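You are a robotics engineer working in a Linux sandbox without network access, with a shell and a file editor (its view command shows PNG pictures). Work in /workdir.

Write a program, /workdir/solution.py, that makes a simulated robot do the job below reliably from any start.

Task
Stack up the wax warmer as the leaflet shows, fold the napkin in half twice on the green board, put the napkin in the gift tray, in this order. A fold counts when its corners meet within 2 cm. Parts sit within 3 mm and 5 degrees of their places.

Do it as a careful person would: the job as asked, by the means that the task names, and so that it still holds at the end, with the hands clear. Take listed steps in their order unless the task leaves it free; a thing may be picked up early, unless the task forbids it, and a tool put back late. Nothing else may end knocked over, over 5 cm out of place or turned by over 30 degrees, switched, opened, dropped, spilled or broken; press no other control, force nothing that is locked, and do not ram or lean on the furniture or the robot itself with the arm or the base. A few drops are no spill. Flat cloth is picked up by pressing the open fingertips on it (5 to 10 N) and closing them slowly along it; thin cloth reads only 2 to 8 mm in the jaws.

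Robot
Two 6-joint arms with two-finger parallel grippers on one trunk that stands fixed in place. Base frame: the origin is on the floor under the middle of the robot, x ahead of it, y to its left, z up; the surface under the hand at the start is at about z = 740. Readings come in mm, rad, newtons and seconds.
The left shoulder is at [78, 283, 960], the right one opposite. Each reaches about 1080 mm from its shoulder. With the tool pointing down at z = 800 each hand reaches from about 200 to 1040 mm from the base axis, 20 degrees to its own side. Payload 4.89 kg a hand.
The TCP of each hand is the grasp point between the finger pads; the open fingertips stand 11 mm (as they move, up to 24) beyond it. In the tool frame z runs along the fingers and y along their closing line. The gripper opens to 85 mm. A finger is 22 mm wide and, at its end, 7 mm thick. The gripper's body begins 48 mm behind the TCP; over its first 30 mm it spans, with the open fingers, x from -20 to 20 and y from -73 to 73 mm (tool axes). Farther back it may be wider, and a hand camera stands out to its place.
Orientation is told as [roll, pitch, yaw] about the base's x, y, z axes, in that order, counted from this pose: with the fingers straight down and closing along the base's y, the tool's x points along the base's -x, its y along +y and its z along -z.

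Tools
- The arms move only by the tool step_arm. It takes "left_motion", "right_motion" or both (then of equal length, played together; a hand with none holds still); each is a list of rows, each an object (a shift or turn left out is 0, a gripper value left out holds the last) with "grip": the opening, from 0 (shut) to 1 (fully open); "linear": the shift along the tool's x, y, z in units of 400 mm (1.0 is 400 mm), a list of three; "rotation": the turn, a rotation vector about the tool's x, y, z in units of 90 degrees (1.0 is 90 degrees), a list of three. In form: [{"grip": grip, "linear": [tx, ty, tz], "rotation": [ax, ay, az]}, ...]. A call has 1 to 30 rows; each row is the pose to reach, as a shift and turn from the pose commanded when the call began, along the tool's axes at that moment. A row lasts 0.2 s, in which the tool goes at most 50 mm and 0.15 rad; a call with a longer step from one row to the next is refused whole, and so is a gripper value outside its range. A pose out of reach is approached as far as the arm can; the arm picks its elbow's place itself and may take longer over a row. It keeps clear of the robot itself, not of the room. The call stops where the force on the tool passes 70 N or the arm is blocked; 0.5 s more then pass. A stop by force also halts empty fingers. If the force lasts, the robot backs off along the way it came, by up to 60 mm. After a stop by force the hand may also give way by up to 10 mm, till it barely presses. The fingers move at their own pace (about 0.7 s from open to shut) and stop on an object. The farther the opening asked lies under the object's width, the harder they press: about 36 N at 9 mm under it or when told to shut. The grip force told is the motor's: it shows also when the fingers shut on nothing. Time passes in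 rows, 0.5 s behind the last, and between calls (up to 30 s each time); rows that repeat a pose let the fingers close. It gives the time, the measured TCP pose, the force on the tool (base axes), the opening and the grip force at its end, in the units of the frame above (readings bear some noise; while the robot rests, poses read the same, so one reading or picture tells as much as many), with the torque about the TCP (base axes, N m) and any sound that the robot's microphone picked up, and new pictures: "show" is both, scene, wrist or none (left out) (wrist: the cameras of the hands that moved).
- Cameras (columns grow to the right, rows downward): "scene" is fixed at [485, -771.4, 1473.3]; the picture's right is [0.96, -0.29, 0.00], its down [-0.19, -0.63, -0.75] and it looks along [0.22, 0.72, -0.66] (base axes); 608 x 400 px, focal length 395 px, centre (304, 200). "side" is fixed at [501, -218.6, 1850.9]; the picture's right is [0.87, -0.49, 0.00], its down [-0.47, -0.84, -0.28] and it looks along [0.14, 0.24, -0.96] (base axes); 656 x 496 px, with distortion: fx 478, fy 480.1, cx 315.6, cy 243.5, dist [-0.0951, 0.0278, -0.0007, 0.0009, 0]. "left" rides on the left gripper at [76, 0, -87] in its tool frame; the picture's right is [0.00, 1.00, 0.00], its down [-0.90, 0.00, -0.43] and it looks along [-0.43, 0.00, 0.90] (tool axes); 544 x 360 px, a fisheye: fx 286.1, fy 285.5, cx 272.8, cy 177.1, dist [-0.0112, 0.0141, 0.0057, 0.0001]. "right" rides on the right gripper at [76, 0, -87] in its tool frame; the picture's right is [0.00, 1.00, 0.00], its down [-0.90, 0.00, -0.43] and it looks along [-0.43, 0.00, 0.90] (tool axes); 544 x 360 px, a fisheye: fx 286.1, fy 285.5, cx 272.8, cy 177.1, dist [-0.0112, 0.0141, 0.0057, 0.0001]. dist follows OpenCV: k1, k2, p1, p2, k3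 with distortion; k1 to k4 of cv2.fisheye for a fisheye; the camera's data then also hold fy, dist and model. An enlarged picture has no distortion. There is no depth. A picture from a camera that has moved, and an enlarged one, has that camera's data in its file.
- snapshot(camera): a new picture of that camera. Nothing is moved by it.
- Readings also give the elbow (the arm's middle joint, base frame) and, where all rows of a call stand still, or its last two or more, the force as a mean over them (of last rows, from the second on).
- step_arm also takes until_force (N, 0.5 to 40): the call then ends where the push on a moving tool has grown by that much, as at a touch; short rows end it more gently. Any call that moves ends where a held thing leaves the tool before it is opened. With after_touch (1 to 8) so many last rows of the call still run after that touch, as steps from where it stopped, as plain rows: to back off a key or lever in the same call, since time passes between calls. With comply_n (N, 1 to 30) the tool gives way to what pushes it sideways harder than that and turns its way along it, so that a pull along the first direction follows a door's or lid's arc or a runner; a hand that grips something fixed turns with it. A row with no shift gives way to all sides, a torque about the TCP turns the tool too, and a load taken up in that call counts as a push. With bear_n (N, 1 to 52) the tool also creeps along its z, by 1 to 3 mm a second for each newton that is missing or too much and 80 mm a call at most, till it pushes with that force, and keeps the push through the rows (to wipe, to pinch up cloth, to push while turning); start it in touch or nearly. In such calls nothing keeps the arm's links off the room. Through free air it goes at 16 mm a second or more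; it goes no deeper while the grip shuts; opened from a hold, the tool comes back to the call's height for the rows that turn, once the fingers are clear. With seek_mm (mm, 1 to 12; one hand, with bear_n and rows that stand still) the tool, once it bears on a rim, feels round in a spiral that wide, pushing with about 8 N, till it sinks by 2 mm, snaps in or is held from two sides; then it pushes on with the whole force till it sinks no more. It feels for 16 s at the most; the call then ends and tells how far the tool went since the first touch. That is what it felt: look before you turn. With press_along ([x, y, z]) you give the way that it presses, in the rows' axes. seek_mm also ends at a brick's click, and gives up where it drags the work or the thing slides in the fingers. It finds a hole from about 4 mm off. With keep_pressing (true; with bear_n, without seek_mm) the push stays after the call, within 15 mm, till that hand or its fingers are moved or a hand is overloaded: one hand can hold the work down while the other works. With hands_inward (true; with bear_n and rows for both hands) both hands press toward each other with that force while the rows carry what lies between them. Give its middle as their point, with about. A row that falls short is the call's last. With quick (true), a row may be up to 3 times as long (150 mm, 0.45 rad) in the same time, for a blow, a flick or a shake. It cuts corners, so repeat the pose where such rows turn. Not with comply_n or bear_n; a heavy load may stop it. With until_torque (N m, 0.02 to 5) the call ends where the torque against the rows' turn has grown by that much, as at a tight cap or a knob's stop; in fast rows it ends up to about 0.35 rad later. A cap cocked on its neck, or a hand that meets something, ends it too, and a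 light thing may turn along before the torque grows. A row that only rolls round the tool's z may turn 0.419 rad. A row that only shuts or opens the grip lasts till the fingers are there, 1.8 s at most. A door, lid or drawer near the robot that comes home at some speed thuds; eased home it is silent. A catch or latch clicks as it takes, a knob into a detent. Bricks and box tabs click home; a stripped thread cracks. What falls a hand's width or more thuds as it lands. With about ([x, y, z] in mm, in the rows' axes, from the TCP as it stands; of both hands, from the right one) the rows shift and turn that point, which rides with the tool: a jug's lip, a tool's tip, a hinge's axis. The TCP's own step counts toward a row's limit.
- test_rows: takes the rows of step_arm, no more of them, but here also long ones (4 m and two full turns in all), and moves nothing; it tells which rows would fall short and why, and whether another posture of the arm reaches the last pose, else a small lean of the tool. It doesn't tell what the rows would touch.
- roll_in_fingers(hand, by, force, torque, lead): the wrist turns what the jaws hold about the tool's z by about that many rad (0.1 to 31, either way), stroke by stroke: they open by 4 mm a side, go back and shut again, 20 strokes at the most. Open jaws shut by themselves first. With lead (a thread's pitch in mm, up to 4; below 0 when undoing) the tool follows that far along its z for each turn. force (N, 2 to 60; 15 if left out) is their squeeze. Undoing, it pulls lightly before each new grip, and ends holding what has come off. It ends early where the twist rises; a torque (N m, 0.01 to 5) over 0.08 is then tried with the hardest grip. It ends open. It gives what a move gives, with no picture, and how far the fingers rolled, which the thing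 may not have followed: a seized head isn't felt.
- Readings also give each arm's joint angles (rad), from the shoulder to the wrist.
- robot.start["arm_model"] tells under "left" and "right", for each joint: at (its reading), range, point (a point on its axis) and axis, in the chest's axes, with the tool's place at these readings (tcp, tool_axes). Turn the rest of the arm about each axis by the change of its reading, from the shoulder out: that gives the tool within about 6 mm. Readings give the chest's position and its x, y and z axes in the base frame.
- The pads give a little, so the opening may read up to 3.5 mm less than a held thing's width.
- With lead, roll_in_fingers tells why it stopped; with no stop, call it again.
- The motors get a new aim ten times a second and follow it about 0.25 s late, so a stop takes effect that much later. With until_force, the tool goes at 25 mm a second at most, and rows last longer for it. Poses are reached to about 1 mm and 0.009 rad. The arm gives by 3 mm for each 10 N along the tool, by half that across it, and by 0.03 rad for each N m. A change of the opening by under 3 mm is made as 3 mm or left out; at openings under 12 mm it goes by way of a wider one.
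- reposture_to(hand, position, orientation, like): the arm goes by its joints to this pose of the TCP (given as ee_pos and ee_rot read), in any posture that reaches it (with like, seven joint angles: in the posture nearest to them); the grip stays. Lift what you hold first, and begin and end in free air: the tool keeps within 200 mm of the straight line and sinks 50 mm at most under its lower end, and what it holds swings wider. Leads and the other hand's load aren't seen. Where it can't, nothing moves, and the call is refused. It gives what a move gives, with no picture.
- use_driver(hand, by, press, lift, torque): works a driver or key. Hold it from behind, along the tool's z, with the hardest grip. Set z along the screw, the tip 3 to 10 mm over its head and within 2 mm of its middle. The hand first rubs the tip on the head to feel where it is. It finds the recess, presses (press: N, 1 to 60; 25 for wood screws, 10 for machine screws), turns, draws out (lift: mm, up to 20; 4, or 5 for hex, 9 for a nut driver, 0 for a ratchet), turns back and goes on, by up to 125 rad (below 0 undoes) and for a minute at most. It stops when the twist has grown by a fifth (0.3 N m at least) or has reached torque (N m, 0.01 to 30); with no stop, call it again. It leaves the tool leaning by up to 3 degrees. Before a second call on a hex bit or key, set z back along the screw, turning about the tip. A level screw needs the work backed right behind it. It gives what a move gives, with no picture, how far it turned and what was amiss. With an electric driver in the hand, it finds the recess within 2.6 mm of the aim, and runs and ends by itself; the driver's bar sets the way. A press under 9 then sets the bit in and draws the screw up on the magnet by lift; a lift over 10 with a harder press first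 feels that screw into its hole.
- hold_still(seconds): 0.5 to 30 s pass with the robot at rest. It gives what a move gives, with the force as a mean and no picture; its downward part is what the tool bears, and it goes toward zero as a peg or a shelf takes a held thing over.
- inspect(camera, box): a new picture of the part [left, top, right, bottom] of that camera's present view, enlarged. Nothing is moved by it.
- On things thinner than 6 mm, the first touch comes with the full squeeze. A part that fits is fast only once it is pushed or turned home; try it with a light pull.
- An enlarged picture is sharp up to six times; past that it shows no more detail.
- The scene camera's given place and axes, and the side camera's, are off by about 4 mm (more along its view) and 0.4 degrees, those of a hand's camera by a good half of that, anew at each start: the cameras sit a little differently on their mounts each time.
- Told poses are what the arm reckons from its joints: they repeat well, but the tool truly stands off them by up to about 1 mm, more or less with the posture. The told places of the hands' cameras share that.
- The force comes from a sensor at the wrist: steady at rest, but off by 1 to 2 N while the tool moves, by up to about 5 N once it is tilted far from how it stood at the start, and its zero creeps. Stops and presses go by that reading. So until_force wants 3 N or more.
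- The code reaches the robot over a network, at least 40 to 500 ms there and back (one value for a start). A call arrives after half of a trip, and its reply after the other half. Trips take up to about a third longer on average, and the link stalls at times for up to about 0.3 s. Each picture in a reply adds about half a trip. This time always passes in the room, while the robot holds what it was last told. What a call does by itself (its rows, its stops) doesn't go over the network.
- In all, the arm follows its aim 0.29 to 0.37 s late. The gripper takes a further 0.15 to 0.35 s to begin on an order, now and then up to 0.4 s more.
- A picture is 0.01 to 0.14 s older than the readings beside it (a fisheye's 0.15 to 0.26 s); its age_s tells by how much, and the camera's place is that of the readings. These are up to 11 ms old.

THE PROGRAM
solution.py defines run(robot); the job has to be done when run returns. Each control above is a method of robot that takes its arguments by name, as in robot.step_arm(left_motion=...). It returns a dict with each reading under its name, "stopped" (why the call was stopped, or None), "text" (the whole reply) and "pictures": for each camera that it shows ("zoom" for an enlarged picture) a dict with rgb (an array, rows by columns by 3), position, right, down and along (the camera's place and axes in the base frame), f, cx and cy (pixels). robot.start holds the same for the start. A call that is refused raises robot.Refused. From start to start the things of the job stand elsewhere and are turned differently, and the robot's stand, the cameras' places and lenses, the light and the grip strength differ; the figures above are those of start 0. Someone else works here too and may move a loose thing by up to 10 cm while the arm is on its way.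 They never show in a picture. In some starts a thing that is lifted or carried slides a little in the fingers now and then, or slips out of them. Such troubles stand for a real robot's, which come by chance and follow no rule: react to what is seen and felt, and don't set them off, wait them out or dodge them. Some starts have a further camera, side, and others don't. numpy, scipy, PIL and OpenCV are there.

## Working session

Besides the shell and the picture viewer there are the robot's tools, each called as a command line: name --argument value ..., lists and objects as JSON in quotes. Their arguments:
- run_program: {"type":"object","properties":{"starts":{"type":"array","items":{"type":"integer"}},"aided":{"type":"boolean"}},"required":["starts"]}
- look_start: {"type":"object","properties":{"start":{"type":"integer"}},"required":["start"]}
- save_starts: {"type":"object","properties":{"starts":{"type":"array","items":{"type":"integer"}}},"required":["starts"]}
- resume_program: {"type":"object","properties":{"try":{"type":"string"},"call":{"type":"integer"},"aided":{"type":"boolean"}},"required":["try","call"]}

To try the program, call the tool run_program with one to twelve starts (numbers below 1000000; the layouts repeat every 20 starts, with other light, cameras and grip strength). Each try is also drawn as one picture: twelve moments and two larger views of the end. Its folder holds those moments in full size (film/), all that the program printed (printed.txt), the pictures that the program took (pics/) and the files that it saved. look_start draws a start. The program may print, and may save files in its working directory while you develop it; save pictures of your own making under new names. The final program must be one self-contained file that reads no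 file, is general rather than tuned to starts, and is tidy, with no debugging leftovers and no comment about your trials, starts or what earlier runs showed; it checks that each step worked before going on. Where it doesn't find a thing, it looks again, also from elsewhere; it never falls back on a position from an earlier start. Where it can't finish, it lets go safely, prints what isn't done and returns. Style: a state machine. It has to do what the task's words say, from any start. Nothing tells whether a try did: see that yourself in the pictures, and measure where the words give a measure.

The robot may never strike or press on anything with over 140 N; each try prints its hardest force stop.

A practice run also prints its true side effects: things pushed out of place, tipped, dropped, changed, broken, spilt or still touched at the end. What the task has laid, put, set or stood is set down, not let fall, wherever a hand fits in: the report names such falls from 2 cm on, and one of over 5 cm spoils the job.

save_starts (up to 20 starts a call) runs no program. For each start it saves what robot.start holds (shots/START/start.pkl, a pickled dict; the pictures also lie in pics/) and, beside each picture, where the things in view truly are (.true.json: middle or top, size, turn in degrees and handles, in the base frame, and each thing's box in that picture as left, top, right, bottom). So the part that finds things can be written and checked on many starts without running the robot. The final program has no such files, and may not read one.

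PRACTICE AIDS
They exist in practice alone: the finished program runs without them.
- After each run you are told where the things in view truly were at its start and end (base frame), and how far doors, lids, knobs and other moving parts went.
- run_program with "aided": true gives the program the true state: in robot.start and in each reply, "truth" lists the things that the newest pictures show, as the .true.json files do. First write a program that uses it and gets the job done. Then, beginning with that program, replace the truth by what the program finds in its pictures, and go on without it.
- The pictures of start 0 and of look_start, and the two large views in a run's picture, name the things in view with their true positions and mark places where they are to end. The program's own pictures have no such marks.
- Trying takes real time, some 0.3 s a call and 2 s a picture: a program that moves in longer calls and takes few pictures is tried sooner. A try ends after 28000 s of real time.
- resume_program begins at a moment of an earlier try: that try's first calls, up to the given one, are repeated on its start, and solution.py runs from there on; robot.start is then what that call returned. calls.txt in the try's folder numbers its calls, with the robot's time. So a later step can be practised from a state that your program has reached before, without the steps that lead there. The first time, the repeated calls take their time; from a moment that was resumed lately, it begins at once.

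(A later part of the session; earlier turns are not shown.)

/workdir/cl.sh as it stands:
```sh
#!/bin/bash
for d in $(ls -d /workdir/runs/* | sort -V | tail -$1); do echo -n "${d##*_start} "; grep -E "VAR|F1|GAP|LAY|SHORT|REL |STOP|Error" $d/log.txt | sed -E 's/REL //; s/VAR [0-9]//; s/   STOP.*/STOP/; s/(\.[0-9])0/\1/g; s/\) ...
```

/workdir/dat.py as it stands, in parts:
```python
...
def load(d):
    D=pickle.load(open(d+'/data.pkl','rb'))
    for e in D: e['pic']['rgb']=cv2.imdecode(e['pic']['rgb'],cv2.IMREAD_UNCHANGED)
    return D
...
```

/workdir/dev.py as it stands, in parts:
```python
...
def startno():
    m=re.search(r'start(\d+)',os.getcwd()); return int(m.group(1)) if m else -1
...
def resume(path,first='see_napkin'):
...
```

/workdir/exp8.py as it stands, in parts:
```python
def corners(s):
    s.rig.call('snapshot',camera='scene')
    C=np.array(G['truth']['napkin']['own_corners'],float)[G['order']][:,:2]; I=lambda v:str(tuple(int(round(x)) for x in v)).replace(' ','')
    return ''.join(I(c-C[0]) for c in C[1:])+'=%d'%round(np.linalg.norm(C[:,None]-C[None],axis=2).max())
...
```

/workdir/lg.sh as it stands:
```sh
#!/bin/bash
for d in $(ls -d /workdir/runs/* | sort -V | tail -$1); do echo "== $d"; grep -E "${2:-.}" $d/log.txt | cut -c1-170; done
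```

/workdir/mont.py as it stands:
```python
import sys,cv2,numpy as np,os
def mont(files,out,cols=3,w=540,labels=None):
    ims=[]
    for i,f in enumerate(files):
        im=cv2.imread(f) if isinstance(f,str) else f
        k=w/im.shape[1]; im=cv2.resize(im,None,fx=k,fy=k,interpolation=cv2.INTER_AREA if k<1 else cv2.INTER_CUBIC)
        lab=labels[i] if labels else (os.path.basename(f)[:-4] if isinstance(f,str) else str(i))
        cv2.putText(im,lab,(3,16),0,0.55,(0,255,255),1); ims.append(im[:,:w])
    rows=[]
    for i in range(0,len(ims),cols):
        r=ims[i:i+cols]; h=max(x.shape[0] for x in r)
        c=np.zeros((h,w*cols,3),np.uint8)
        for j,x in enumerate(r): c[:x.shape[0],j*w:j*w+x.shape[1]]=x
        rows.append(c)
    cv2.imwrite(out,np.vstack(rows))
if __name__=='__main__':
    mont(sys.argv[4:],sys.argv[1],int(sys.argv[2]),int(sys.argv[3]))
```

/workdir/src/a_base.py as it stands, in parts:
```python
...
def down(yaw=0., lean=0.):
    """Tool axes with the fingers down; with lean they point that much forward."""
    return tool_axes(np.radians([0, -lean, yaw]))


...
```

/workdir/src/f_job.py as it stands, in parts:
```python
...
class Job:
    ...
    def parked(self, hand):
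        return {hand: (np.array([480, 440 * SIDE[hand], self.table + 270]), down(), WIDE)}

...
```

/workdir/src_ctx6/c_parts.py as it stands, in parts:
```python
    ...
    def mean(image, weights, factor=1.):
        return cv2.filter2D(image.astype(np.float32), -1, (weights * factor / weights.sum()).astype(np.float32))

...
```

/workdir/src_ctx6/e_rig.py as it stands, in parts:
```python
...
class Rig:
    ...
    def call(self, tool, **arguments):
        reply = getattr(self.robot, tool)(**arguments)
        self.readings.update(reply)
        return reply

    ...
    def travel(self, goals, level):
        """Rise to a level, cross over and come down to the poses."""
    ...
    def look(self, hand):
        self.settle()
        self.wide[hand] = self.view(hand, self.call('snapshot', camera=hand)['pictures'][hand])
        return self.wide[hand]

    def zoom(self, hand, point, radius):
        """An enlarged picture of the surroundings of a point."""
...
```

run_program --starts '[1106,1112,1108,1121,1103,1117]' --aided true

```text
start 1106: the program ran to its end; ended at 234 s after 122 calls; force stops 0; side effects: none; picture: runs/055_start1106/film.png
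truly, at the start (base frame, mm): warmer foot middle [709.0, 308.0, 750.0], turned -37.0 degrees; tealight cup middle [599.0, 502.0, 749.0], turned -176.0 degrees; tealight middle [584.0, 269.0, 756.0], turned 93.0 degrees; warmer sleeve middle [700.0, 556.0, 775.0], turned -8.0 degrees; copper collar middle [850.0, 349.0, 749.0], turned -26.0 degrees; melting dish middle [605.0, 421.0, 750.0], turned -99.0 degrees; wax tart middle [778.0, 411.0, 748.0], turned 89.0 degrees; pierced dome middle [831.0, 536.0, 760.0], turned 85.0 degrees; napkin middle [736.0, 24.0, 744.0], its own corners [[586.0, 165.0, 745.0], [594.0, -116.0, 745.0], [878.0, -112.0, 745.0], [869.0, 169.0, 745.0]], 100% lying open; green board top [710.0, 30.0, 744.0], turned -90.0 degrees; gift tray top [684.0, -283.0, 745.0], turned -83.0 degrees; gift tray middle [684.0, -283.0, 751.0], turned -83.0 degrees
truly, at the end (base frame, mm): warmer foot middle [709.0, 307.0, 750.0], turned -37.0 degrees; tealight cup middle [599.0, 502.0, 749.0], turned -176.0 degrees; tealight middle [584.0, 269.0, 756.0], turned 93.0 degrees; warmer sleeve middle [700.0, 556.0, 775.0], turned -8.0 degrees; copper collar middle [850.0, 349.0, 749.0], turned -26.0 degrees; melting dish middle [605.0, 421.0, 750.0], turned -99.0 degrees; wax tart middle [778.0, 411.0, 748.0], turned 89.0 degrees; pierced dome middle [831.0, 536.0, 760.0], turned 85.0 degrees; napkin middle [682.0, 21.0, 748.0], its own corners [[604.0, 88.0, 746.0], [626.0, 61.0, 744.0], [621.0, 90.0, 745.0], [619.0, 92.0, 745.0]], 28% lying open; green board top [710.0, 30.0, 744.0], turned -90.0 degrees; gift tray top [684.0, -283.0, 745.0], turned -83.0 degrees; gift tray middle [684.0, -283.0, 751.0], turned -83.0 degrees; warmer leaflet middle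 [1038.0, 247.0, 873.0], turned -90.0 degrees
Done: stack the wax warmer
NOT DONE: fold the napkin twice
NOT DONE: put the napkin in the gift tray

start 1112: the program ran to its end; ended at 262 s after 121 calls; force stops 0; side effects: none; picture: runs/055_start1112/film.png
truly, at the start (base frame, mm): warmer foot middle [753.0, 316.0, 750.0], turned -11.0 degrees; tealight cup middle [577.0, 472.0, 749.0], turned -13.0 degrees; tealight middle [592.0, 550.0, 756.0], turned -22.0 degrees; warmer sleeve middle [672.0, 428.0, 775.0], turned -22.0 degrees; copper collar middle [880.0, 329.0, 749.0], turned 47.0 degrees; melting dish middle [677.0, 591.0, 750.0], turned -117.0 degrees; wax tart middle [750.0, 411.0, 748.0], turned -24.0 degrees; pierced dome middle [873.0, 442.0, 760.0], turned 123.0 degrees; napkin middle [704.0, 66.0, 744.0], its own corners [[553.0, 207.0, 745.0], [563.0, -75.0, 745.0], [846.0, -70.0, 745.0], [836.0, 212.0, 745.0]], 100% lying open; green board top [710.0, 80.0, 744.0], turned -90.0 degrees; gift tray top [772.0, -232.0, 745.0], turned -85.0 degrees; gift tray middle [772.0, -232.0, 751.0], turned -85.0 degrees
truly, at the end (base frame, mm): warmer foot middle [753.0, 316.0, 750.0], turned -11.0 degrees; tealight cup middle [577.0, 472.0, 749.0], turned -13.0 degrees; tealight middle [592.0, 550.0, 756.0], turned -22.0 degrees; warmer sleeve middle [672.0, 428.0, 775.0], turned -22.0 degrees; copper collar middle [880.0, 329.0, 749.0], turned 47.0 degrees; melting dish middle [677.0, 591.0, 750.0], turned -117.0 degrees; wax tart middle [750.0, 411.0, 748.0], turned -24.0 degrees; pierced dome middle [873.0, 442.0, 760.0], turned 123.0 degrees; napkin middle [776.0, 65.0, 748.0], its own corners [[710.0, 141.0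, 746.0], [716.0, 128.0, 745.0], [727.0, 142.0, 745.0], [717.0, 143.0, 745.0]], 27% lying open; green board top [710.0, 80.0, 744.0], turned -90.0 degrees; gift tray top [772.0, -232.0, 745.0], turned -85.0 degrees; gift tray middle [772.0, -232.0, 751.0], turned -85.0 degrees; warmer leaflet middle [1047.0, 284.0, 873.0], turned -92.0 degrees
Done: stack the wax warmer
NOT DONE: fold the napkin twice
NOT DONE: put the napkin in the gift tray

start 1108: the program ran to its end; ended at 252 s after 121 calls; force stops 0; side effects: none; picture: runs/055_start1108/film.png
truly, at the start (base frame, mm): warmer foot middle [685.0, 350.0, 750.0], turned -18.0 degrees; tealight cup middle [679.0, 475.0, 749.0], turned -101.0 degrees; tealight middle [918.0, 487.0, 756.0], turned -168.0 degrees; warmer sleeve middle [579.0, 553.0, 775.0], turned -18.0 degrees; copper collar middle [809.0, 358.0, 749.0], turned -105.0 degrees; melting dish middle [906.0, 330.0, 750.0], turned -62.0 degrees; wax tart middle [562.0, 473.0, 748.0], turned -94.0 degrees; pierced dome middle [768.0, 543.0, 760.0], turned 84.0 degrees; napkin middle [699.0, 84.0, 744.0], its own corners [[570.0, 244.0, 745.0], [539.0, -35.0, 745.0], [820.0, -71.0, 745.0], [851.0, 209.0, 745.0]], 100% lying open; green board top [710.0, 80.0, 744.0], turned -90.0 degrees; gift tray top [734.0, -233.0, 745.0], turned -85.0 degrees; gift tray middle [734.0, -233.0, 751.0], turned -85.0 degrees
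truly, at the end (base frame, mm): warmer foot middle [685.0, 350.0, 750.0], turned -18.0 degrees; tealight cup middle [679.0, 475.0, 749.0], turned -101.0 degrees; tealight middle [918.0, 487.0, 756.0], turned -168.0 degrees; warmer sleeve middle [579.0, 553.0, 775.0], turned -18.0 degrees; copper collar middle [809.0, 358.0, 749.0], turned -105.0 degrees; melting dish middle [906.0, 330.0, 750.0], turned -62.0 degrees; wax tart middle [562.0, 473.0, 748.0], turned -94.0 degrees; pierced dome middle [768.0, 543.0, 760.0], turned 84.0 degrees; napkin middle [737.0, 69.0, 748.0], its own corners [[673.0, 141.0, 748.0], [664.0, 133.0, 745.0], [674.0, 144.0, 745.0], [687.0, 141.0, 747.0]], 28% lying open; green board top [710.0, 80.0, 744.0], turned -90.0 degrees; gift tray top [734.0, -233.0, 745.0], turned -85.0 degrees; gift tray middle [734.0, -233.0, 751.0], turned -85.0 degrees; warmer leaflet middle [1076.0, 271.0, 873.0], turned -91.0 degrees
Done: stack the wax warmer
NOT DONE: fold the napkin twice
NOT DONE: put the napkin in the gift tray

start 1121: the program ran to its end; ended at 244 s after 122 calls; force stops 0; side effects: none; picture: runs/055_start1121/film.png
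truly, at the start (base frame, mm): warmer foot middle [736.0, 329.0, 750.0], turned 72.0 degrees; tealight cup middle [767.0, 621.0, 749.0], turned 41.0 degrees; tealight middle [591.0, 537.0, 756.0], turned -24.0 degrees; warmer sleeve middle [611.0, 356.0, 775.0], turned 21.0 degrees; copper collar middle [894.0, 340.0, 749.0], turned 63.0 degrees; melting dish middle [899.0, 557.0, 750.0], turned 68.0 degrees; wax tart middle [640.0, 441.0, 748.0], turned -170.0 degrees; pierced dome middle [812.0, 477.0, 760.0], turned 91.0 degrees; napkin middle [730.0, 75.0, 744.0], its own corners [[581.0, 217.0, 745.0], [587.0, -64.0, 745.0], [871.0, -62.0, 745.0], [864.0, 219.0, 745.0]], 100% lying open; green board top [710.0, 80.0, 744.0], turned -90.0 degrees; gift tray top [674.0, -235.0, 745.0], turned -93.0 degrees; gift tray middle [674.0, -235.0, 751.0], turned -93.0 degrees; wax tablet middle [705.0, 820.0, 789.0], turned -82.0 degrees; folded class t-shirt middle [752.0, 827.0, 771.0], turned -89.0 degrees; folded class t-shirt middle [744.0, 819.0, 750.0], turned -91.0 degrees
truly, at the end (base frame, mm): warmer foot middle [736.0, 329.0, 750.0], turned 72.0 degrees; tealight cup middle [767.0, 621.0, 749.0], turned 41.0 degrees; tealight middle [591.0, 537.0, 756.0], turned -24.0 degrees; warmer sleeve middle [611.0, 356.0, 775.0], turned 21.0 degrees; copper collar middle [894.0, 340.0, 749.0], turned 63.0 degrees; melting dish middle [899.0, 557.0, 750.0], turned 68.0 degrees; wax tart middle [640.0, 441.0, 748.0], turned -170.0 degrees; pierced dome middle [812.0, 477.0, 760.0], turned 91.0 degrees; napkin middle [676.0, 71.0, 747.0], its own corners [[601.0, 141.0, 747.0], [612.0, 140.0, 745.0], [619.0, 142.0, 745.0], [612.0, 142.0, 746.0]], 28% lying open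; green board top [710.0, 80.0, 744.0], turned -90.0 degrees; gift tray top [674.0, -235.0, 745.0], turned -93.0 degrees; gift tray middle [674.0, -235.0, 751.0], turned -93.0 degrees; warmer leaflet middle [1052.0, 246.0, 873.0], turned -91.0 degrees
Done: stack the wax warmer
NOT DONE: fold the napkin twice
NOT DONE: put the napkin in the gift tray

start 1103: the program ran to its end; ended at 258 s after 123 calls; force stops 0; side effects: none; picture: runs/055_start1103/film.png
truly, at the start (base frame, mm): warmer foot middle [571.0, 376.0, 750.0], turned 90.0 degrees; tealight cup middle [702.0, 510.0, 749.0], turned -157.0 degrees; tealight middle [561.0, 591.0, 756.0], turned 104.0 degrees; warmer sleeve middle [860.0, 506.0, 775.0], turned -115.0 degrees; copper collar middle [678.0, 359.0, 749.0], turned -174.0 degrees; melting dish middle [797.0, 358.0, 750.0], turned -168.0 degrees; wax tart middle [631.0, 508.0, 748.0], turned -3.0 degrees; pierced dome middle [765.0, 609.0, 760.0], turned 167.0 degrees; napkin middle [693.0, 104.0, 744.0], its own corners [[541.0, 243.0, 745.0], [553.0, -38.0, 745.0], [837.0, -30.0, 745.0], [824.0, 251.0, 745.0]], 100% lying open; green board top [710.0, 80.0, 744.0], turned -90.0 degrees; gift tray top [722.0, -231.0, 745.0], turned -90.0 degrees; wax tablet middle [705.0, 820.0, 789.0], turned -82.0 degrees; folded class t-shirt middle [752.0, 827.0, 771.0], turned -89.0 degrees; gift tray middle [722.0, -231.0, 751.0], turned -90.0 degrees; folded class t-shirt middle [744.0, 819.0, 750.0], turned -91.0 degrees
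truly, at the end (base frame, mm): warmer foot middle [571.0, 376.0, 750.0], turned 90.0 degrees; tealight cup middle [702.0, 510.0, 749.0], turned -157.0 degrees; tealight middle [561.0, 591.0, 756.0], turned 104.0 degrees; warmer sleeve middle [860.0, 506.0, 775.0], turned -115.0 degrees; copper collar middle [678.0, 359.0, 749.0], turned -174.0 degrees; melting dish middle [797.0, 358.0, 750.0], turned -168.0 degrees; wax tart middle [631.0, 508.0, 748.0], turned -3.0 degrees; pierced dome middle [765.0, 609.0, 760.0], turned 167.0 degrees; napkin middle [719.0, 77.0, 747.0], its own corners [[642.0, 143.0, 747.0], [650.0, 136.0, 745.0], [659.0, 147.0, 745.0], [654.0, 147.0, 746.0]], 28% lying open; green board top [710.0, 80.0, 744.0], turned -90.0 degrees; gift tray top [722.0, -231.0, 745.0], turned -90.0 degrees; gift tray middle [722.0, -231.0, 751.0], turned -90.0 degrees; warmer leaflet middle [1069.0, 290.0, 873.0], turned -92.0 degrees
Done: stack the wax warmer
NOT DONE: fold the napkin twice
NOT DONE: put the napkin in the gift tray

start 1117: the program ran to its end; ended at 279 s after 161 calls; force stops 0; side effects: none; picture: runs/055_start1117/film.png
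truly, at the start (base frame, mm): warmer foot middle [834.0, 193.0, 750.0], turned -96.0 degrees; tealight cup middle [598.0, 283.0, 749.0], turned 113.0 degrees; tealight middle [724.0, 201.0, 756.0], turned -142.0 degrees; warmer sleeve middle [611.0, 173.0, 775.0], turned 175.0 degrees; copper collar middle [962.0, 352.0, 749.0], turned -81.0 degrees; melting dish middle [794.0, 298.0, 750.0], turned -67.0 degrees; wax tart middle [789.0, 382.0, 748.0], turned 87.0 degrees; pierced dome middle [702.0, 450.0, 760.0], turned -52.0 degrees; napkin middle [769.0, -88.0, 744.0], its own corners [[640.0, 73.0, 745.0], [609.0, -206.0, 745.0], [890.0, -242.0, 745.0], [921.0, 38.0, 745.0]], 100% lying open; green board top [760.0, -70.0, 744.0], turned -90.0 degrees; gift tray top [686.0, -404.0, 745.0], turned -90.0 degrees; wax tablet middle [755.0, 670.0, 789.0], turned -82.0 degrees; gift tray middle [686.0, -404.0, 751.0], turned -90.0 degrees; folded class t-shirt middle [802.0, 677.0, 771.0], turned -89.0 degrees; folded class t-shirt middle [794.0, 669.0, 750.0], turned -91.0 degrees
truly, at the end (base frame, mm): warmer foot middle [912.0, 220.0, 750.0], turned -97.0 degrees; tealight cup middle [598.0, 283.0, 749.0], turned 113.0 degrees; tealight middle [724.0, 201.0, 756.0], turned -142.0 degrees; warmer sleeve middle [611.0, 173.0, 775.0], turned 175.0 degrees; copper collar middle [962.0, 352.0, 749.0], turned -81.0 degrees; melting dish middle [794.0, 298.0, 750.0], turned -67.0 degrees; wax tart middle [789.0, 382.0, 748.0], turned 87.0 degrees; pierced dome middle [702.0, 450.0, 760.0], turned -52.0 degrees; napkin middle [697.0, -99.0, 749.0], its own corners [[628.0, -25.0, 746.0], [635.0, -35.0, 745.0], [647.0, -26.0, 745.0], [634.0, -24.0, 745.0]],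 27% lying open; green board top [760.0, -70.0, 744.0], turned -90.0 degrees; gift tray top [686.0, -404.0, 745.0], turned -90.0 degrees; gift tray middle [686.0, -404.0, 751.0], turned -90.0 degrees
Done: stack the wax warmer
NOT DONE: fold the napkin twice
NOT DONE: put the napkin in the gift tray
```

```bash
cd /workdir; ./cl.sh 6 420
```

```text
1103 g2.1 2.1|F1 (-4,3)(-1,3)|goff (0.7,2.0,0.3)(0.5,0.8,0.3)|g4.5 2.7|LAY g30 (-12,-4)(7,-1)(-8,-19)=23 3.9 2.7|LAY g30 (-12,-4)(7,0)(-6,-16)=21 3.9 2.7|LAY g50 (-12,-4)(5,0)(-4,-11)=17 3.9 2.7|LAY free (-12,-4)(5,0)(-4,-11)=17|
1106 g1.9 1.9|F1 (-9,4)(0,2)|goff (2.1,-1.2,0.3)(1.3,-1.5,0.3)|g4.5 3.5|LAY g30 (-15,-4)(5,-3)(7,-34)=37 2.6 3.5|LAY g30 (-15,-3)(4,-2)(4,-37)=39 2.6 3.5|LAY g50 (-15,-4)(2,-3)(7,-31)=35 2.6 3.5|LAY free (-15,-4)(2,-2)(7,-31)=35|
1108 g1.9 1.9|F1 (-5,2)(0,3)|goff (-1.6,-1.2,0.3)(-0.7,1.2,0.2)|g4.3 4.3|LAY g30 (-12,1)(-3,-1)(-17,-16)=23 1.9 4.0|LAY g30 (-13,2)(-8,0)(-21,-14)=25 1.9 4.0|LAY g50 (-14,0)(-13,3)(-22,-8)=23 1.6 3.6|LAY free (-14,0)(-13,3)(-23,-8)=24|
1112 g2.0 2.0|F1 (-5,3)(0,2)|goff (1.7,-1.8,0.3)(1.7,-1.0,0.3)|g2.0 4.8|LAY g30 (-4,0)(16,-3)(7,-15)=20 2.0 2.3|LAY g30 (-4,1)(13,-3)(3,-15)=17 2.0 2.3|LAY g50 (-7,-2)(9,-1)(-2,-14)=17 2.0 2.3|LAY free (-7,-2)(10,-1)(-1,-15)=18|
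1117 g2.0 2.0|   SHORT left (739.2,39.4,921.9)(740.1,38.1,933.7)|F1 (-4,2)(0,3)|goff (1.0,1.2,0.3)(-1.6,1.0,0.3)|g2.0 4.9|LAY g30 (-5,1)(15,-2)(2,-15)=20 2.0 4.0|LAY g30 (-4,1)(16,-2)(3,-13)=20 2.0 4.0|LAY g50 (-5,0)(12,-1)(1,-10)=17 2.0 4.0|LAY free (-6,-1)(13,-2)(1,-11)=19|
1121 g1.9 1.9|F1 (-5,2)(-1,3)|goff (0.6,1.5,0.3)(0.2,-0.2,0.3)|g2.8 4.7|LAY g30 (-10,-1)(8,-1)(0,-7)=18 2.5 4.0|LAY g30 (-10,-1)(8,-2)(0,-8)=18 2.5 4.0|LAY g50 (-11,-2)(7,0)(0,-2)=18 2.5 4.0|LAY free (-11,-1)(7,0)(0,-2)=18|
```

```bash
cd /workdir; sed -n 98,122p runs/055_start1106/calls.txt | tr '\n' ';'; ls runs/055_start1106/*.pkl; python - <<'E'
import pickle,numpy as np,cv2
from mont import mont
import glob
ims=[];lab=[]
for d in sorted(glob.glob('runs/055_*')):
    D=pickle.load(open(d+'/data.pkl','rb'))
    C0=np.array([x for x in D if 'napkin' in x['truth']][0]['truth']['napkin']['own_corners'],float)
    fi=sorted(np.argsort(C0[:,0])[2:],key=lambda i:-C0[i,1]); ni=sorted(np.argsort(C0[:,0])[:2],key=lambda i:-C0[i,1]); o=[ni[0],fi[0],fi[1],ni[1]]
    S=[x for x in D if x['tag'].startswith('second')]
    a=np.array(S[0]['truth']['napkin']['own_corners'])[o]; b=np.array(S[-1]['truth']['napkin']['own_corners'])[o]
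    I=lambda v:str(tuple(int(round(x)) for x in v)).replace(' ','')
    L=[x for x in S if x['hand']=='left'][-1]
    print(d[-4:],'pre',*[I(p-L['pose'][0]*[1,1,0]-[0,0,744]) for p in a],'| move',*[I(p) for p in b-a])
    ims.append(cv2.imdecode(L['pic']['rgb'],1)[...,::-1].copy()); lab.append(d[-4:])
mont(ims,'view/m.png',3,420,lab)
E
```

```text
98 169.2 s step_arm;99 171.0 s step_arm;100 172.8 s step_arm;101 182.4 s step_arm;102 184.4 s step_arm;103 185.6 s hold_still;104 185.7 s inspect;105 187.0 s hold_still;106 187.2 s inspect;107 189.7 s step_arm;108 192.5 s step_arm;109 196.9 s step_arm;110 203.2 s step_arm;111 203.3 s snapshot;112 206.7 s step_arm;113 210.3 s step_arm;114 216.5 s step_arm;115 216.7 s snapshot;116 220.0 s step_arm;117 223.6 s step_arm;118 229.8 s step_arm;119 230.0 s snapshot;120 232.1 s step_arm;121 233.9 s step_arm;122 234.1 s snapshot;runs/055_start1106/data.pkl
runs/055_start1106/state54.pkl
runs/055_start1106/state77.pkl
1103 pre (-5,147,1) (-1,144,1) (-5,-137,2) (-6,-134,3) | move (0,-18,0) (1,-18,0) (0,18,0) (-4,20,-1)
1106 pre (-8,147,1) (1,143,1) (-6,-137,2) (-6,-135,2) | move (-4,-18,0) (-2,-16,0) (-1,18,0) (-4,20,0)
1108 pre (0,145,1) (5,143,1) (-3,-138,2) (-4,-135,2) | move (2,-15,0) (2,-17,0) (1,18,-1) (4,10,0)
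1112 pre (-3,147,1) (2,144,1) (-2,-137,2) (-2,-135,2) | move (1,-17,1) (1,-19,0) (1,18,-1) (2,11,0)
1117 pre (-1,147,1) (3,144,1) (-3,-135,2) (-4,-133,3) | move (0,-16,0) (0,-17,0) (3,15,-1) (5,9,-1)
1121 pre (-7,145,1) (-2,143,1) (-6,-138,2) (-7,-135,3) | move (3,-15,0) (3,-17,0) (1,14,0) (0,12,-1)
```

View /workdir/view/m.png

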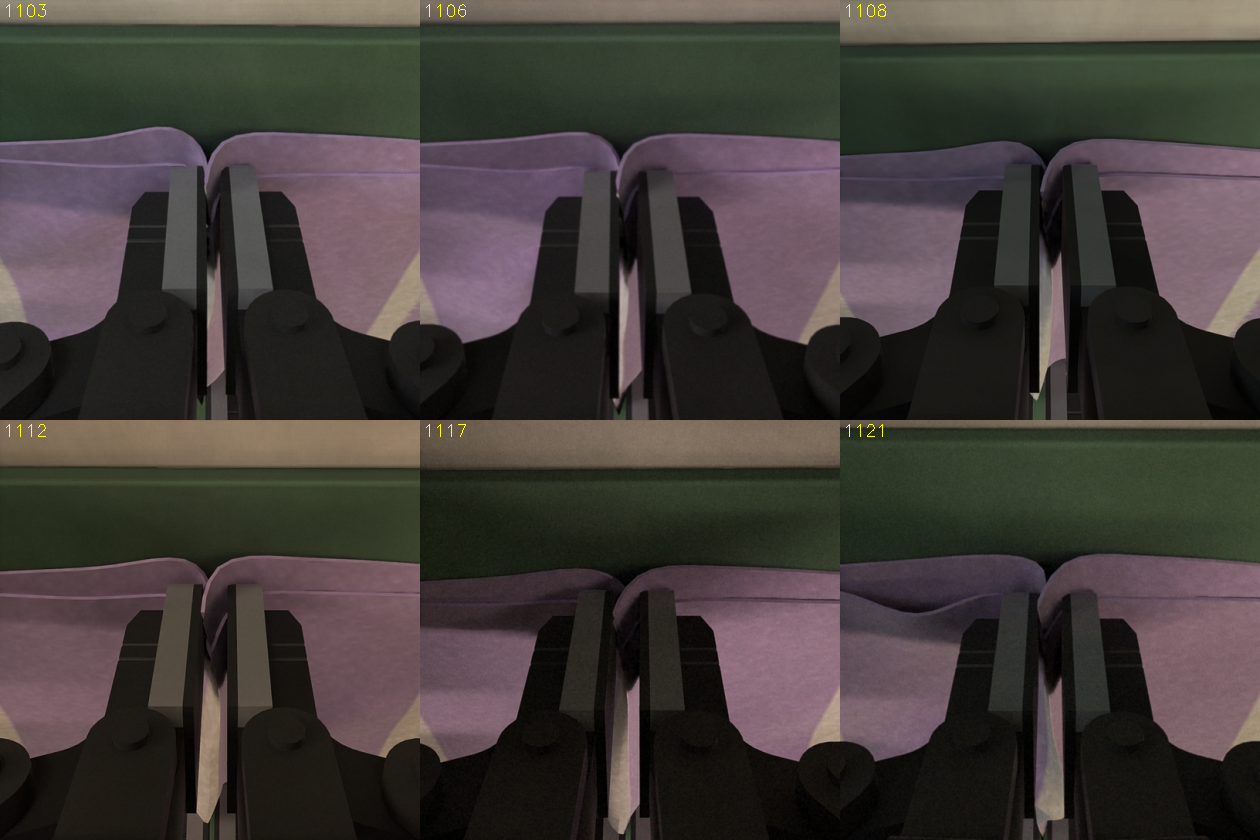

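```bash
cd /workdir; cat > solution.py <<'E'
import glob,sys
exec(''.join(open(f).read() for f in sorted(glob.glob('/workdir/src/*.py'))))
exec(open('/workdir/dev.py').read())
exec(open('/workdir/exp8.py').read())
def Gt(t): return ('g%d'%t,[(215,131,t),(135,113,t),(114,103,t),(0,10,t)],28)
LAYS=[Gt(30)]; CUTS=(1,5,8,11,14,18,22,27)
resume('/workdir/runs/055_start%d/state77.pkl'%startno(),'filmed')
E
```

```text
(no output)
```

resume_program --try "055_start1106" --call 112 --aided true

```text
start 1106: the program ran to its end; ended at 241 s after 31 calls; force stops 0; side effects: none; picture: runs/056_start1106/film.png
truly, at the start (base frame, mm): warmer foot middle [709.0, 308.0, 750.0], turned -37.0 degrees; tealight cup middle [599.0, 502.0, 749.0], turned -176.0 degrees; tealight middle [584.0, 269.0, 756.0], turned 93.0 degrees; warmer sleeve middle [700.0, 556.0, 775.0], turned -8.0 degrees; copper collar middle [850.0, 349.0, 749.0], turned -26.0 degrees; melting dish middle [605.0, 421.0, 750.0], turned -99.0 degrees; wax tart middle [778.0, 411.0, 748.0], turned 89.0 degrees; pierced dome middle [831.0, 536.0, 760.0], turned 85.0 degrees; napkin middle [736.0, 24.0, 744.0], its own corners [[586.0, 165.0, 745.0], [594.0, -116.0, 745.0], [878.0, -112.0, 745.0], [869.0, 169.0, 745.0]], 100% lying open; green board top [710.0, 30.0, 744.0], turned -90.0 degrees; gift tray top [684.0, -283.0, 745.0], turned -83.0 degrees; gift tray middle [684.0, -283.0, 751.0], turned -83.0 degrees
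truly, at the end (base frame, mm): warmer foot middle [709.0, 307.0, 750.0], turned -37.0 degrees; tealight cup middle [599.0, 502.0, 749.0], turned -176.0 degrees; tealight middle [584.0, 269.0, 756.0], turned 93.0 degrees; warmer sleeve middle [700.0, 556.0, 775.0], turned -8.0 degrees; copper collar middle [850.0, 349.0, 749.0], turned -26.0 degrees; melting dish middle [605.0, 421.0, 750.0], turned -99.0 degrees; wax tart middle [778.0, 411.0, 748.0], turned 89.0 degrees; pierced dome middle [831.0, 536.0, 760.0], turned 85.0 degrees; napkin middle [682.0, 20.0, 748.0], its own corners [[604.0, 88.0, 745.0], [624.0, 56.0, 744.0], [623.0, 90.0, 745.0], [619.0, 92.0, 745.0]], 28% lying open; green board top [710.0, 30.0, 744.0], turned -90.0 degrees; gift tray top [684.0, -283.0, 745.0], turned -83.0 degrees; gift tray middle [684.0, -283.0, 751.0], turned -83.0 degrees; warmer leaflet middle [1038.0, 247.0, 873.0], turned -90.0 degrees
Done: stack the wax warmer
NOT DONE: fold the napkin twice
NOT DONE: put the napkin in the gift tray
```

```bash
cd /workdir; ./lg.sh 1 "LAY|ST |STOP|SHORT|Error"; d=$(ls -d runs/* | sort -V | tail -1);  python mont.py view/m.png 4 380 $(ls $d/pics/*zoom.png | tail -8)
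```

```text
== /workdir/runs/056_start1106
ST 1 h136 (-25,21,13) (-12,7,5) (-9,-1,5) (-4,-16,32)
ST 5 h127 (-24,22,4) (-10,18,-1) (-7,5,0) (-3,-16,23)
ST 8 h122 (-27,32,2) (-12,36,0) (-8,31,0) (-1,-13,17)
ST 11 h111 (-28,45,0) (-13,51,0) (-9,48,0) (-4,6,10)
ST 14 h94 (-30,65,0) (-15,71,0) (-11,68,0) (-7,26,4)
ST 18 h70 (-29,84,0) (-13,89,0) (-9,87,0) (-7,52,0)
ST 22 h47 (-29,105,0) (-14,110,0) (-10,107,0) (-7,74,-1)
ST 27 h18 (-26,122,0) (-11,126,0) (-7,124,0) (-6,90,-1)
LAY g30 (-15,-4)(4,-2)(5,-36)=38 2.60 3.50
LAY free (-15,-4)(4,-2)(5,-36)=38
```

View /workdir/view/m.png

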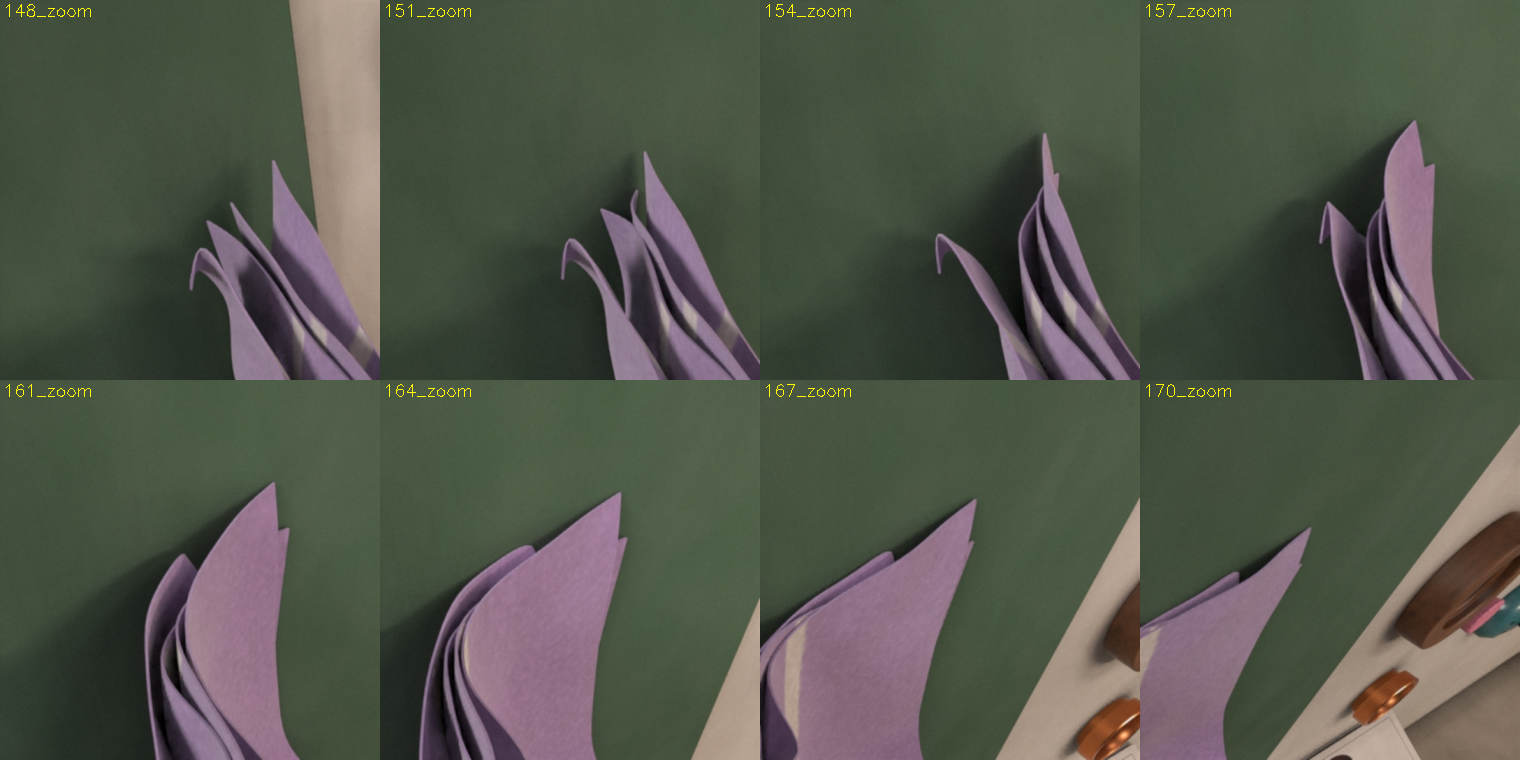

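```bash
cd /workdir; sed -i 's/CUTS=(1,5,8,11,14,18,22,27)/CUTS=(1,4,6,8,10,12,15,27)/' solution.py
```

```text
(no output)
```

resume_program --try "055_start1106" --call 108 --aided true

```text
start 1106: the program ran to its end; ended at 226 s after 31 calls; force stops 0; side effects: none; picture: runs/057_start1106/film.png
truly, at the start (base frame, mm): warmer foot middle [709.0, 308.0, 750.0], turned -37.0 degrees; tealight cup middle [599.0, 502.0, 749.0], turned -176.0 degrees; tealight middle [584.0, 269.0, 756.0], turned 93.0 degrees; warmer sleeve middle [700.0, 556.0, 775.0], turned -8.0 degrees; copper collar middle [850.0, 349.0, 749.0], turned -26.0 degrees; melting dish middle [605.0, 421.0, 750.0], turned -99.0 degrees; wax tart middle [778.0, 411.0, 748.0], turned 89.0 degrees; pierced dome middle [831.0, 536.0, 760.0], turned 85.0 degrees; napkin middle [736.0, 24.0, 744.0], its own corners [[586.0, 165.0, 745.0], [594.0, -116.0, 745.0], [878.0, -112.0, 745.0], [869.0, 169.0, 745.0]], 100% lying open; green board top [710.0, 30.0, 744.0], turned -90.0 degrees; gift tray top [684.0, -283.0, 745.0], turned -83.0 degrees; gift tray middle [684.0, -283.0, 751.0], turned -83.0 degrees
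truly, at the end (base frame, mm): warmer foot middle [709.0, 307.0, 750.0], turned -37.0 degrees; tealight cup middle [599.0, 502.0, 749.0], turned -176.0 degrees; tealight middle [584.0, 269.0, 756.0], turned 93.0 degrees; warmer sleeve middle [700.0, 556.0, 775.0], turned -8.0 degrees; copper collar middle [850.0, 349.0, 749.0], turned -26.0 degrees; melting dish middle [605.0, 421.0, 750.0], turned -99.0 degrees; wax tart middle [778.0, 411.0, 748.0], turned 89.0 degrees; pierced dome middle [831.0, 536.0, 760.0], turned 85.0 degrees; napkin middle [682.0, 20.0, 748.0], its own corners [[602.0, 88.0, 745.0], [625.0, 57.0, 744.0], [623.0, 89.0, 745.0], [618.0, 92.0, 745.0]], 28% lying open; green board top [710.0, 30.0, 744.0], turned -90.0 degrees; gift tray top [684.0, -283.0, 745.0], turned -83.0 degrees; gift tray middle [684.0, -283.0, 751.0], turned -83.0 degrees; warmer leaflet middle [1038.0, 247.0, 873.0], turned -90.0 degrees
Done: stack the wax warmer
NOT DONE: fold the napkin twice
NOT DONE: put the napkin in the gift tray
```

```bash
cd /workdir; ./lg.sh 1 "LAY|ST |STOP|SHORT|Error"; d=$(ls -d runs/* | sort -V | tail -1);  python mont.py view/m.png 4 380 $(ls $d/pics/*zoom.png | tail -8)
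```

```text
== /workdir/runs/057_start1106
ST 1 h137 (-24,21,13) (-10,4,6) (-7,-4,7) (-17,-15,17)
ST 4 h129 (-23,20,6) (-9,6,-1) (-5,-4,0) (-15,-15,10)
ST 6 h126 (-25,22,3) (-10,23,0) (-7,15,0) (-15,-18,7)
ST 8 h121 (-25,32,1) (-9,36,0) (-6,32,0) (-13,-15,0)
ST 10 h115 (-28,40,0) (-12,46,0) (-8,43,0) (-13,2,0)
ST 12 h106 (-29,53,0) (-13,59,0) (-8,56,0) (-13,17,0)
ST 15 h88 (-29,72,3) (-13,76,0) (-9,74,0) (-8,35,0)
ST 27 h16 (-26,122,0) (-11,126,0) (-6,124,0) (-4,92,-1)
LAY g30 (-15,-4)(5,-2)(7,-34)=37 2.60 3.50
LAY free (-16,-4)(5,-3)(7,-35)=39
```

View /workdir/view/m.png

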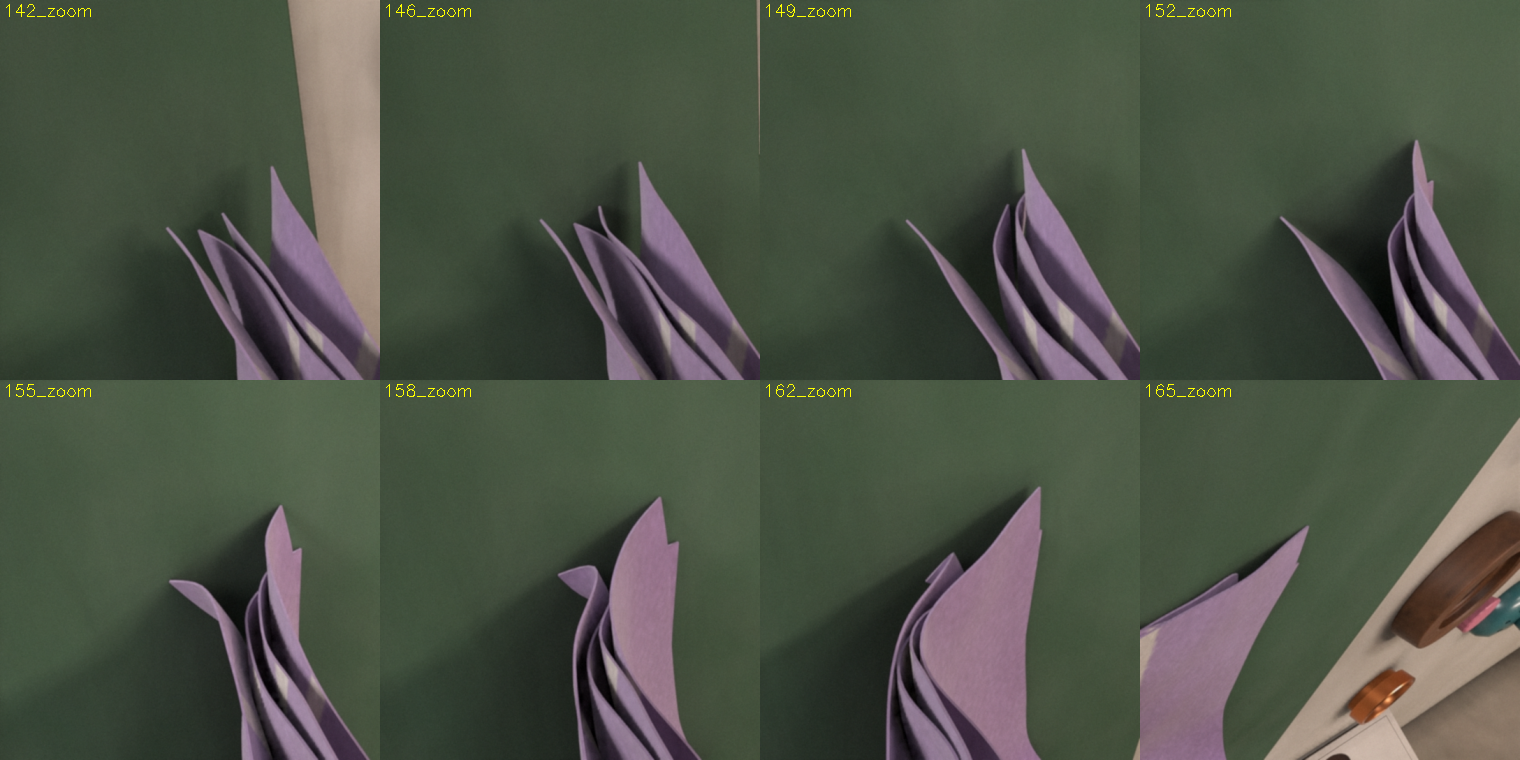

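```bash
cd /workdir; cat > solution.py <<'E'
import glob,sys
exec(''.join(open(f).read() for f in sorted(glob.glob('/workdir/src/*.py'))))
exec(open('/workdir/dev.py').read())
exec(open('/workdir/exp8.py').read())
P=('p',[(230,128,30),(95,101,30),(0,10,50)],30)
LAYS=[P]
resume(glob.glob('/workdir/runs/0[45][56]_start%d/state7*.pkl'%startno())[0],'staged')
E
```

```text
(no output)
```

resume_program --try "055_start1106" --call 108 --aided true

```text
start 1106: the program ran to its end; ended at 208 s after 6 calls; force stops 0; side effects: none; picture: runs/058_start1106/film.png
truly, at the start (base frame, mm): warmer foot middle [709.0, 308.0, 750.0], turned -37.0 degrees; tealight cup middle [599.0, 502.0, 749.0], turned -176.0 degrees; tealight middle [584.0, 269.0, 756.0], turned 93.0 degrees; warmer sleeve middle [700.0, 556.0, 775.0], turned -8.0 degrees; copper collar middle [850.0, 349.0, 749.0], turned -26.0 degrees; melting dish middle [605.0, 421.0, 750.0], turned -99.0 degrees; wax tart middle [778.0, 411.0, 748.0], turned 89.0 degrees; pierced dome middle [831.0, 536.0, 760.0], turned 85.0 degrees; napkin middle [736.0, 24.0, 744.0], its own corners [[586.0, 165.0, 745.0], [594.0, -116.0, 745.0], [878.0, -112.0, 745.0], [869.0, 169.0, 745.0]], 100% lying open; green board top [710.0, 30.0, 744.0], turned -90.0 degrees; gift tray top [684.0, -283.0, 745.0], turned -83.0 degrees; gift tray middle [684.0, -283.0, 751.0], turned -83.0 degrees
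truly, at the end (base frame, mm): warmer foot middle [709.0, 307.0, 750.0], turned -37.0 degrees; tealight cup middle [599.0, 502.0, 749.0], turned -176.0 degrees; tealight middle [584.0, 269.0, 756.0], turned 93.0 degrees; warmer sleeve middle [700.0, 556.0, 775.0], turned -8.0 degrees; copper collar middle [850.0, 349.0, 749.0], turned -26.0 degrees; melting dish middle [605.0, 421.0, 750.0], turned -99.0 degrees; wax tart middle [778.0, 411.0, 748.0], turned 89.0 degrees; pierced dome middle [831.0, 536.0, 760.0], turned 85.0 degrees; napkin middle [681.0, 20.0, 748.0], its own corners [[602.0, 87.0, 745.0], [605.0, 69.0, 745.0], [621.0, 89.0, 745.0], [618.0, 91.0, 745.0]], 27% lying open; green board top [710.0, 30.0, 744.0], turned -90.0 degrees; gift tray top [684.0, -283.0, 745.0], turned -83.0 degrees; gift tray middle [684.0, -283.0, 751.0], turned -83.0 degrees; warmer leaflet middle [1038.0, 247.0, 873.0], turned -90.0 degrees
Done: stack the wax warmer
NOT DONE: fold the napkin twice
NOT DONE: put the napkin in the gift tray
```

resume_program --try "049_start1086" --call 107 --aided true

```text
start 1086: the program ran to its end; ended at 205 s after 6 calls; force stops 0; side effects: none; picture: runs/059_start1086/film.png
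truly, at the start (base frame, mm): warmer foot middle [709.0, 308.0, 750.0], turned -37.0 degrees; tealight cup middle [599.0, 502.0, 749.0], turned -176.0 degrees; tealight middle [584.0, 269.0, 756.0], turned 93.0 degrees; warmer sleeve middle [700.0, 556.0, 775.0], turned -8.0 degrees; copper collar middle [850.0, 349.0, 749.0], turned -26.0 degrees; melting dish middle [605.0, 421.0, 750.0], turned -99.0 degrees; wax tart middle [778.0, 411.0, 748.0], turned 89.0 degrees; pierced dome middle [831.0, 536.0, 760.0], turned 85.0 degrees; napkin middle [736.0, 24.0, 744.0], its own corners [[586.0, 165.0, 745.0], [594.0, -116.0, 745.0], [878.0, -112.0, 745.0], [869.0, 169.0, 745.0]], 100% lying open; green board top [710.0, 30.0, 744.0], turned -90.0 degrees; gift tray top [684.0, -283.0, 745.0], turned -83.0 degrees; gift tray middle [684.0, -283.0, 751.0], turned -83.0 degrees; wax tablet middle [705.0, 770.0, 789.0], turned -82.0 degrees
truly, at the end (base frame, mm): warmer foot middle [709.0, 307.0, 750.0], turned -37.0 degrees; tealight cup middle [599.0, 502.0, 749.0], turned -176.0 degrees; tealight middle [584.0, 269.0, 756.0], turned 93.0 degrees; warmer sleeve middle [700.0, 556.0, 775.0], turned -8.0 degrees; copper collar middle [850.0, 349.0, 749.0], turned -26.0 degrees; melting dish middle [605.0, 421.0, 750.0], turned -99.0 degrees; wax tart middle [778.0, 411.0, 748.0], turned 89.0 degrees; pierced dome middle [831.0, 536.0, 760.0], turned 85.0 degrees; napkin middle [682.0, 24.0, 748.0], its own corners [[609.0, 94.0, 745.0], [608.0, 72.0, 745.0], [629.0, 98.0, 745.0], [612.0, 95.0, 745.0]], 28% lying open; green board top [710.0, 30.0, 744.0], turned -90.0 degrees; gift tray top [684.0, -283.0, 745.0], turned -83.0 degrees; gift tray middle [684.0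, -283.0, 751.0], turned -83.0 degrees; warmer leaflet middle [1038.0, 247.0, 873.0], turned -90.0 degrees
Done: stack the wax warmer
NOT DONE: fold the napkin twice
NOT DONE: put the napkin in the gift tray
```

```bash
cd /workdir; ./lg.sh 2 "LAY|ST |STOP|SHORT|Error"
```

```text
== /workdir/runs/058_start1106
LAY p (-15,-4)(3,-2)(-13,-23)=26 2.60 3.50
LAY free (-16,-4)(3,-2)(-13,-22)=26
== /workdir/runs/059_start1086
LAY p (-1,-1)(17,4)(-4,-22)=33 1.60 2.40
LAY free (-3,-1)(17,3)(-4,-23)=33
```

```bash
cd /workdir; tail -4 runs/059_start1086/calls.txt; tail -4 runs/058_start1106/calls.txt; cat exp2.py | head -40; cat >> exp8.py <<'E'
def side(s,tag=''):
    rig=s.rig; rig.call('snapshot',camera='scene'); t=G['truth']['napkin']; C=np.array(t['own_corners'],float); p=at((C[:,0].mean(),t['centre'][1]-10),748)
    ax=down(0,35); rig.travel({'left':(p+(-50,0,75),ax,WIDE)},s.table+130); rig.look('left'); rig.zoom('left',p,95)
    log('LAY',tag,corners(s))
def sideview(s):
    s.rig.travel(s.parked('right'),s.table+130); side(s)
    s.rig.go({'left':(s.rig.tcp('left')+(90,0,120),down(),None)}); s.rig.look('left'); s.rig.zoom('left',np.array(G['truth']['napkin']['centre'],float),100)
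Job.sideview=sideview
E
sed -i "s/,'staged')/,'sideview')/" solution.py
```

```text
110 201.3 s snapshot
111 203.2 s step_arm
112 205.1 s step_arm
113 205.1 s snapshot
111 204.1 s snapshot
112 206.2 s step_arm
113 208.1 s step_arm
114 208.2 s snapshot
def peek(s,tag):
    s.rig.call('snapshot',camera='scene'); t=G['truth']['napkin']; rel(tag); 
def shove(s,d):
    rig,n=s.rig,s.shape; axes=down(n.yaw); p=at(n.centre,s.board[2]+2)
    rig.travel({'right':(tips_at(p+UP*100,axes),axes,70)},s.safe_level)
    rig.go({'right':(tips_at(p+UP*8,axes,70),axes,70)},dwell=2); s.press(['right'],8)
    rig.go({'right':(rig.tcp('right')+d-UP*2,down(0),None)},step=8,dwell=2); rig.shift(['right'],UP*60,step=12)
def epinch(s,inner=22,opening=42,roll=0,share=1.,F=7,xo=0,along=False,bear=False):
    rig,n,level=s.rig,s.shape,s.board[2]+2
    axes=turn(n.ahead,roll)@down(n.yaw+90*along)
    c=n.centre+n.ahead*xo
    grip=at(c-n.left*(n.edge(c,-n.left,(-10,0,10))-inner),level)
    spots={'right':(grip-n.left*opening/2*(not along),axes)}
    rig.travel({'right':(tips_at(spots['right'][0]+UP*110,axes),axes,None)},s.safe_level)
    for height in (45,8):
        rig.go({hand:(tips_at(point+UP*height,axes),axes,opening) for hand,(point,axes) in spots.items()},dwell=2)
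    t0=np.array(rig.readings['right_wrist_torque']); f0=np.array(rig.readings['right_wrist_force'])
    s.press(spots,F); log('   TQ',np.array(rig.readings['right_wrist_torque'])*100-t0*100,np.array(rig.readings['right_wrist_force'])-f0,'tipz',rig.tcp('right')[2]-tip_length(opening)-s.table)
    gaps=[*np.arange(opening-4,11,-4),6,0,0,0]; slide=n.left*opening/2*share*(not along)
    rig.follow({hand:[(rig.tcp(hand)-rig.axes(hand)[:,2]*(tip_length(gap)-tip_length(opening))+slide*(1-gap/opening),rig.axes(hand),gap) for gap in gaps] for hand in spots},**(dict(bear_n=F) if bear else {}))
    rig.grip(spots,0,rows=6)
    log('GAP',inner,opening,roll,share,F,along,'->',rig.gap('right'),'f',rig.push('right'))
    return s.pinched(spots)
def trial(s):
    if not TR: return None
    s.rig.travel(s.parked('left'),s.safe_level); rig=s.rig
    if s.shape.centre[1]<s.board[1]+20:
        shove(s,at((s.board[0]-20-s.shape.centre[0],s.board[1]+70-s.shape.centre[1]),0)); return s.see_napkin
    ok=epinch(s,**TR.pop(0))
    if ok:
        p=rig.tcp('right'); a=rig.axes('right'); peek(s,'pinch')
        rig.go({'right':(p+(0,-40,48),a,None)},step=9); rig.go({'right':(p+(0,-70,48),a,None)},step=9); log('   gap up',rig.gap('right'))
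        rig.look('right'); peek(s,'up')
        rig.go({'right':(p+(0,-120,12),a,None)},step=9)
    s.let_cloth_go(['right']); s.napkin=s.napkin-LEFT*100*ok
    return s.see_napkin
def sideviews(s,tag):
    rig,n=s.rig,s.shape; rig.travel(s.parked('left'),s.safe_level)
    e=at(n.centre-n.left*73,s.table+8); out=[]
    for p,yaw,r in ((e-n.ahead*75,0,50),(e,90,90)):
```

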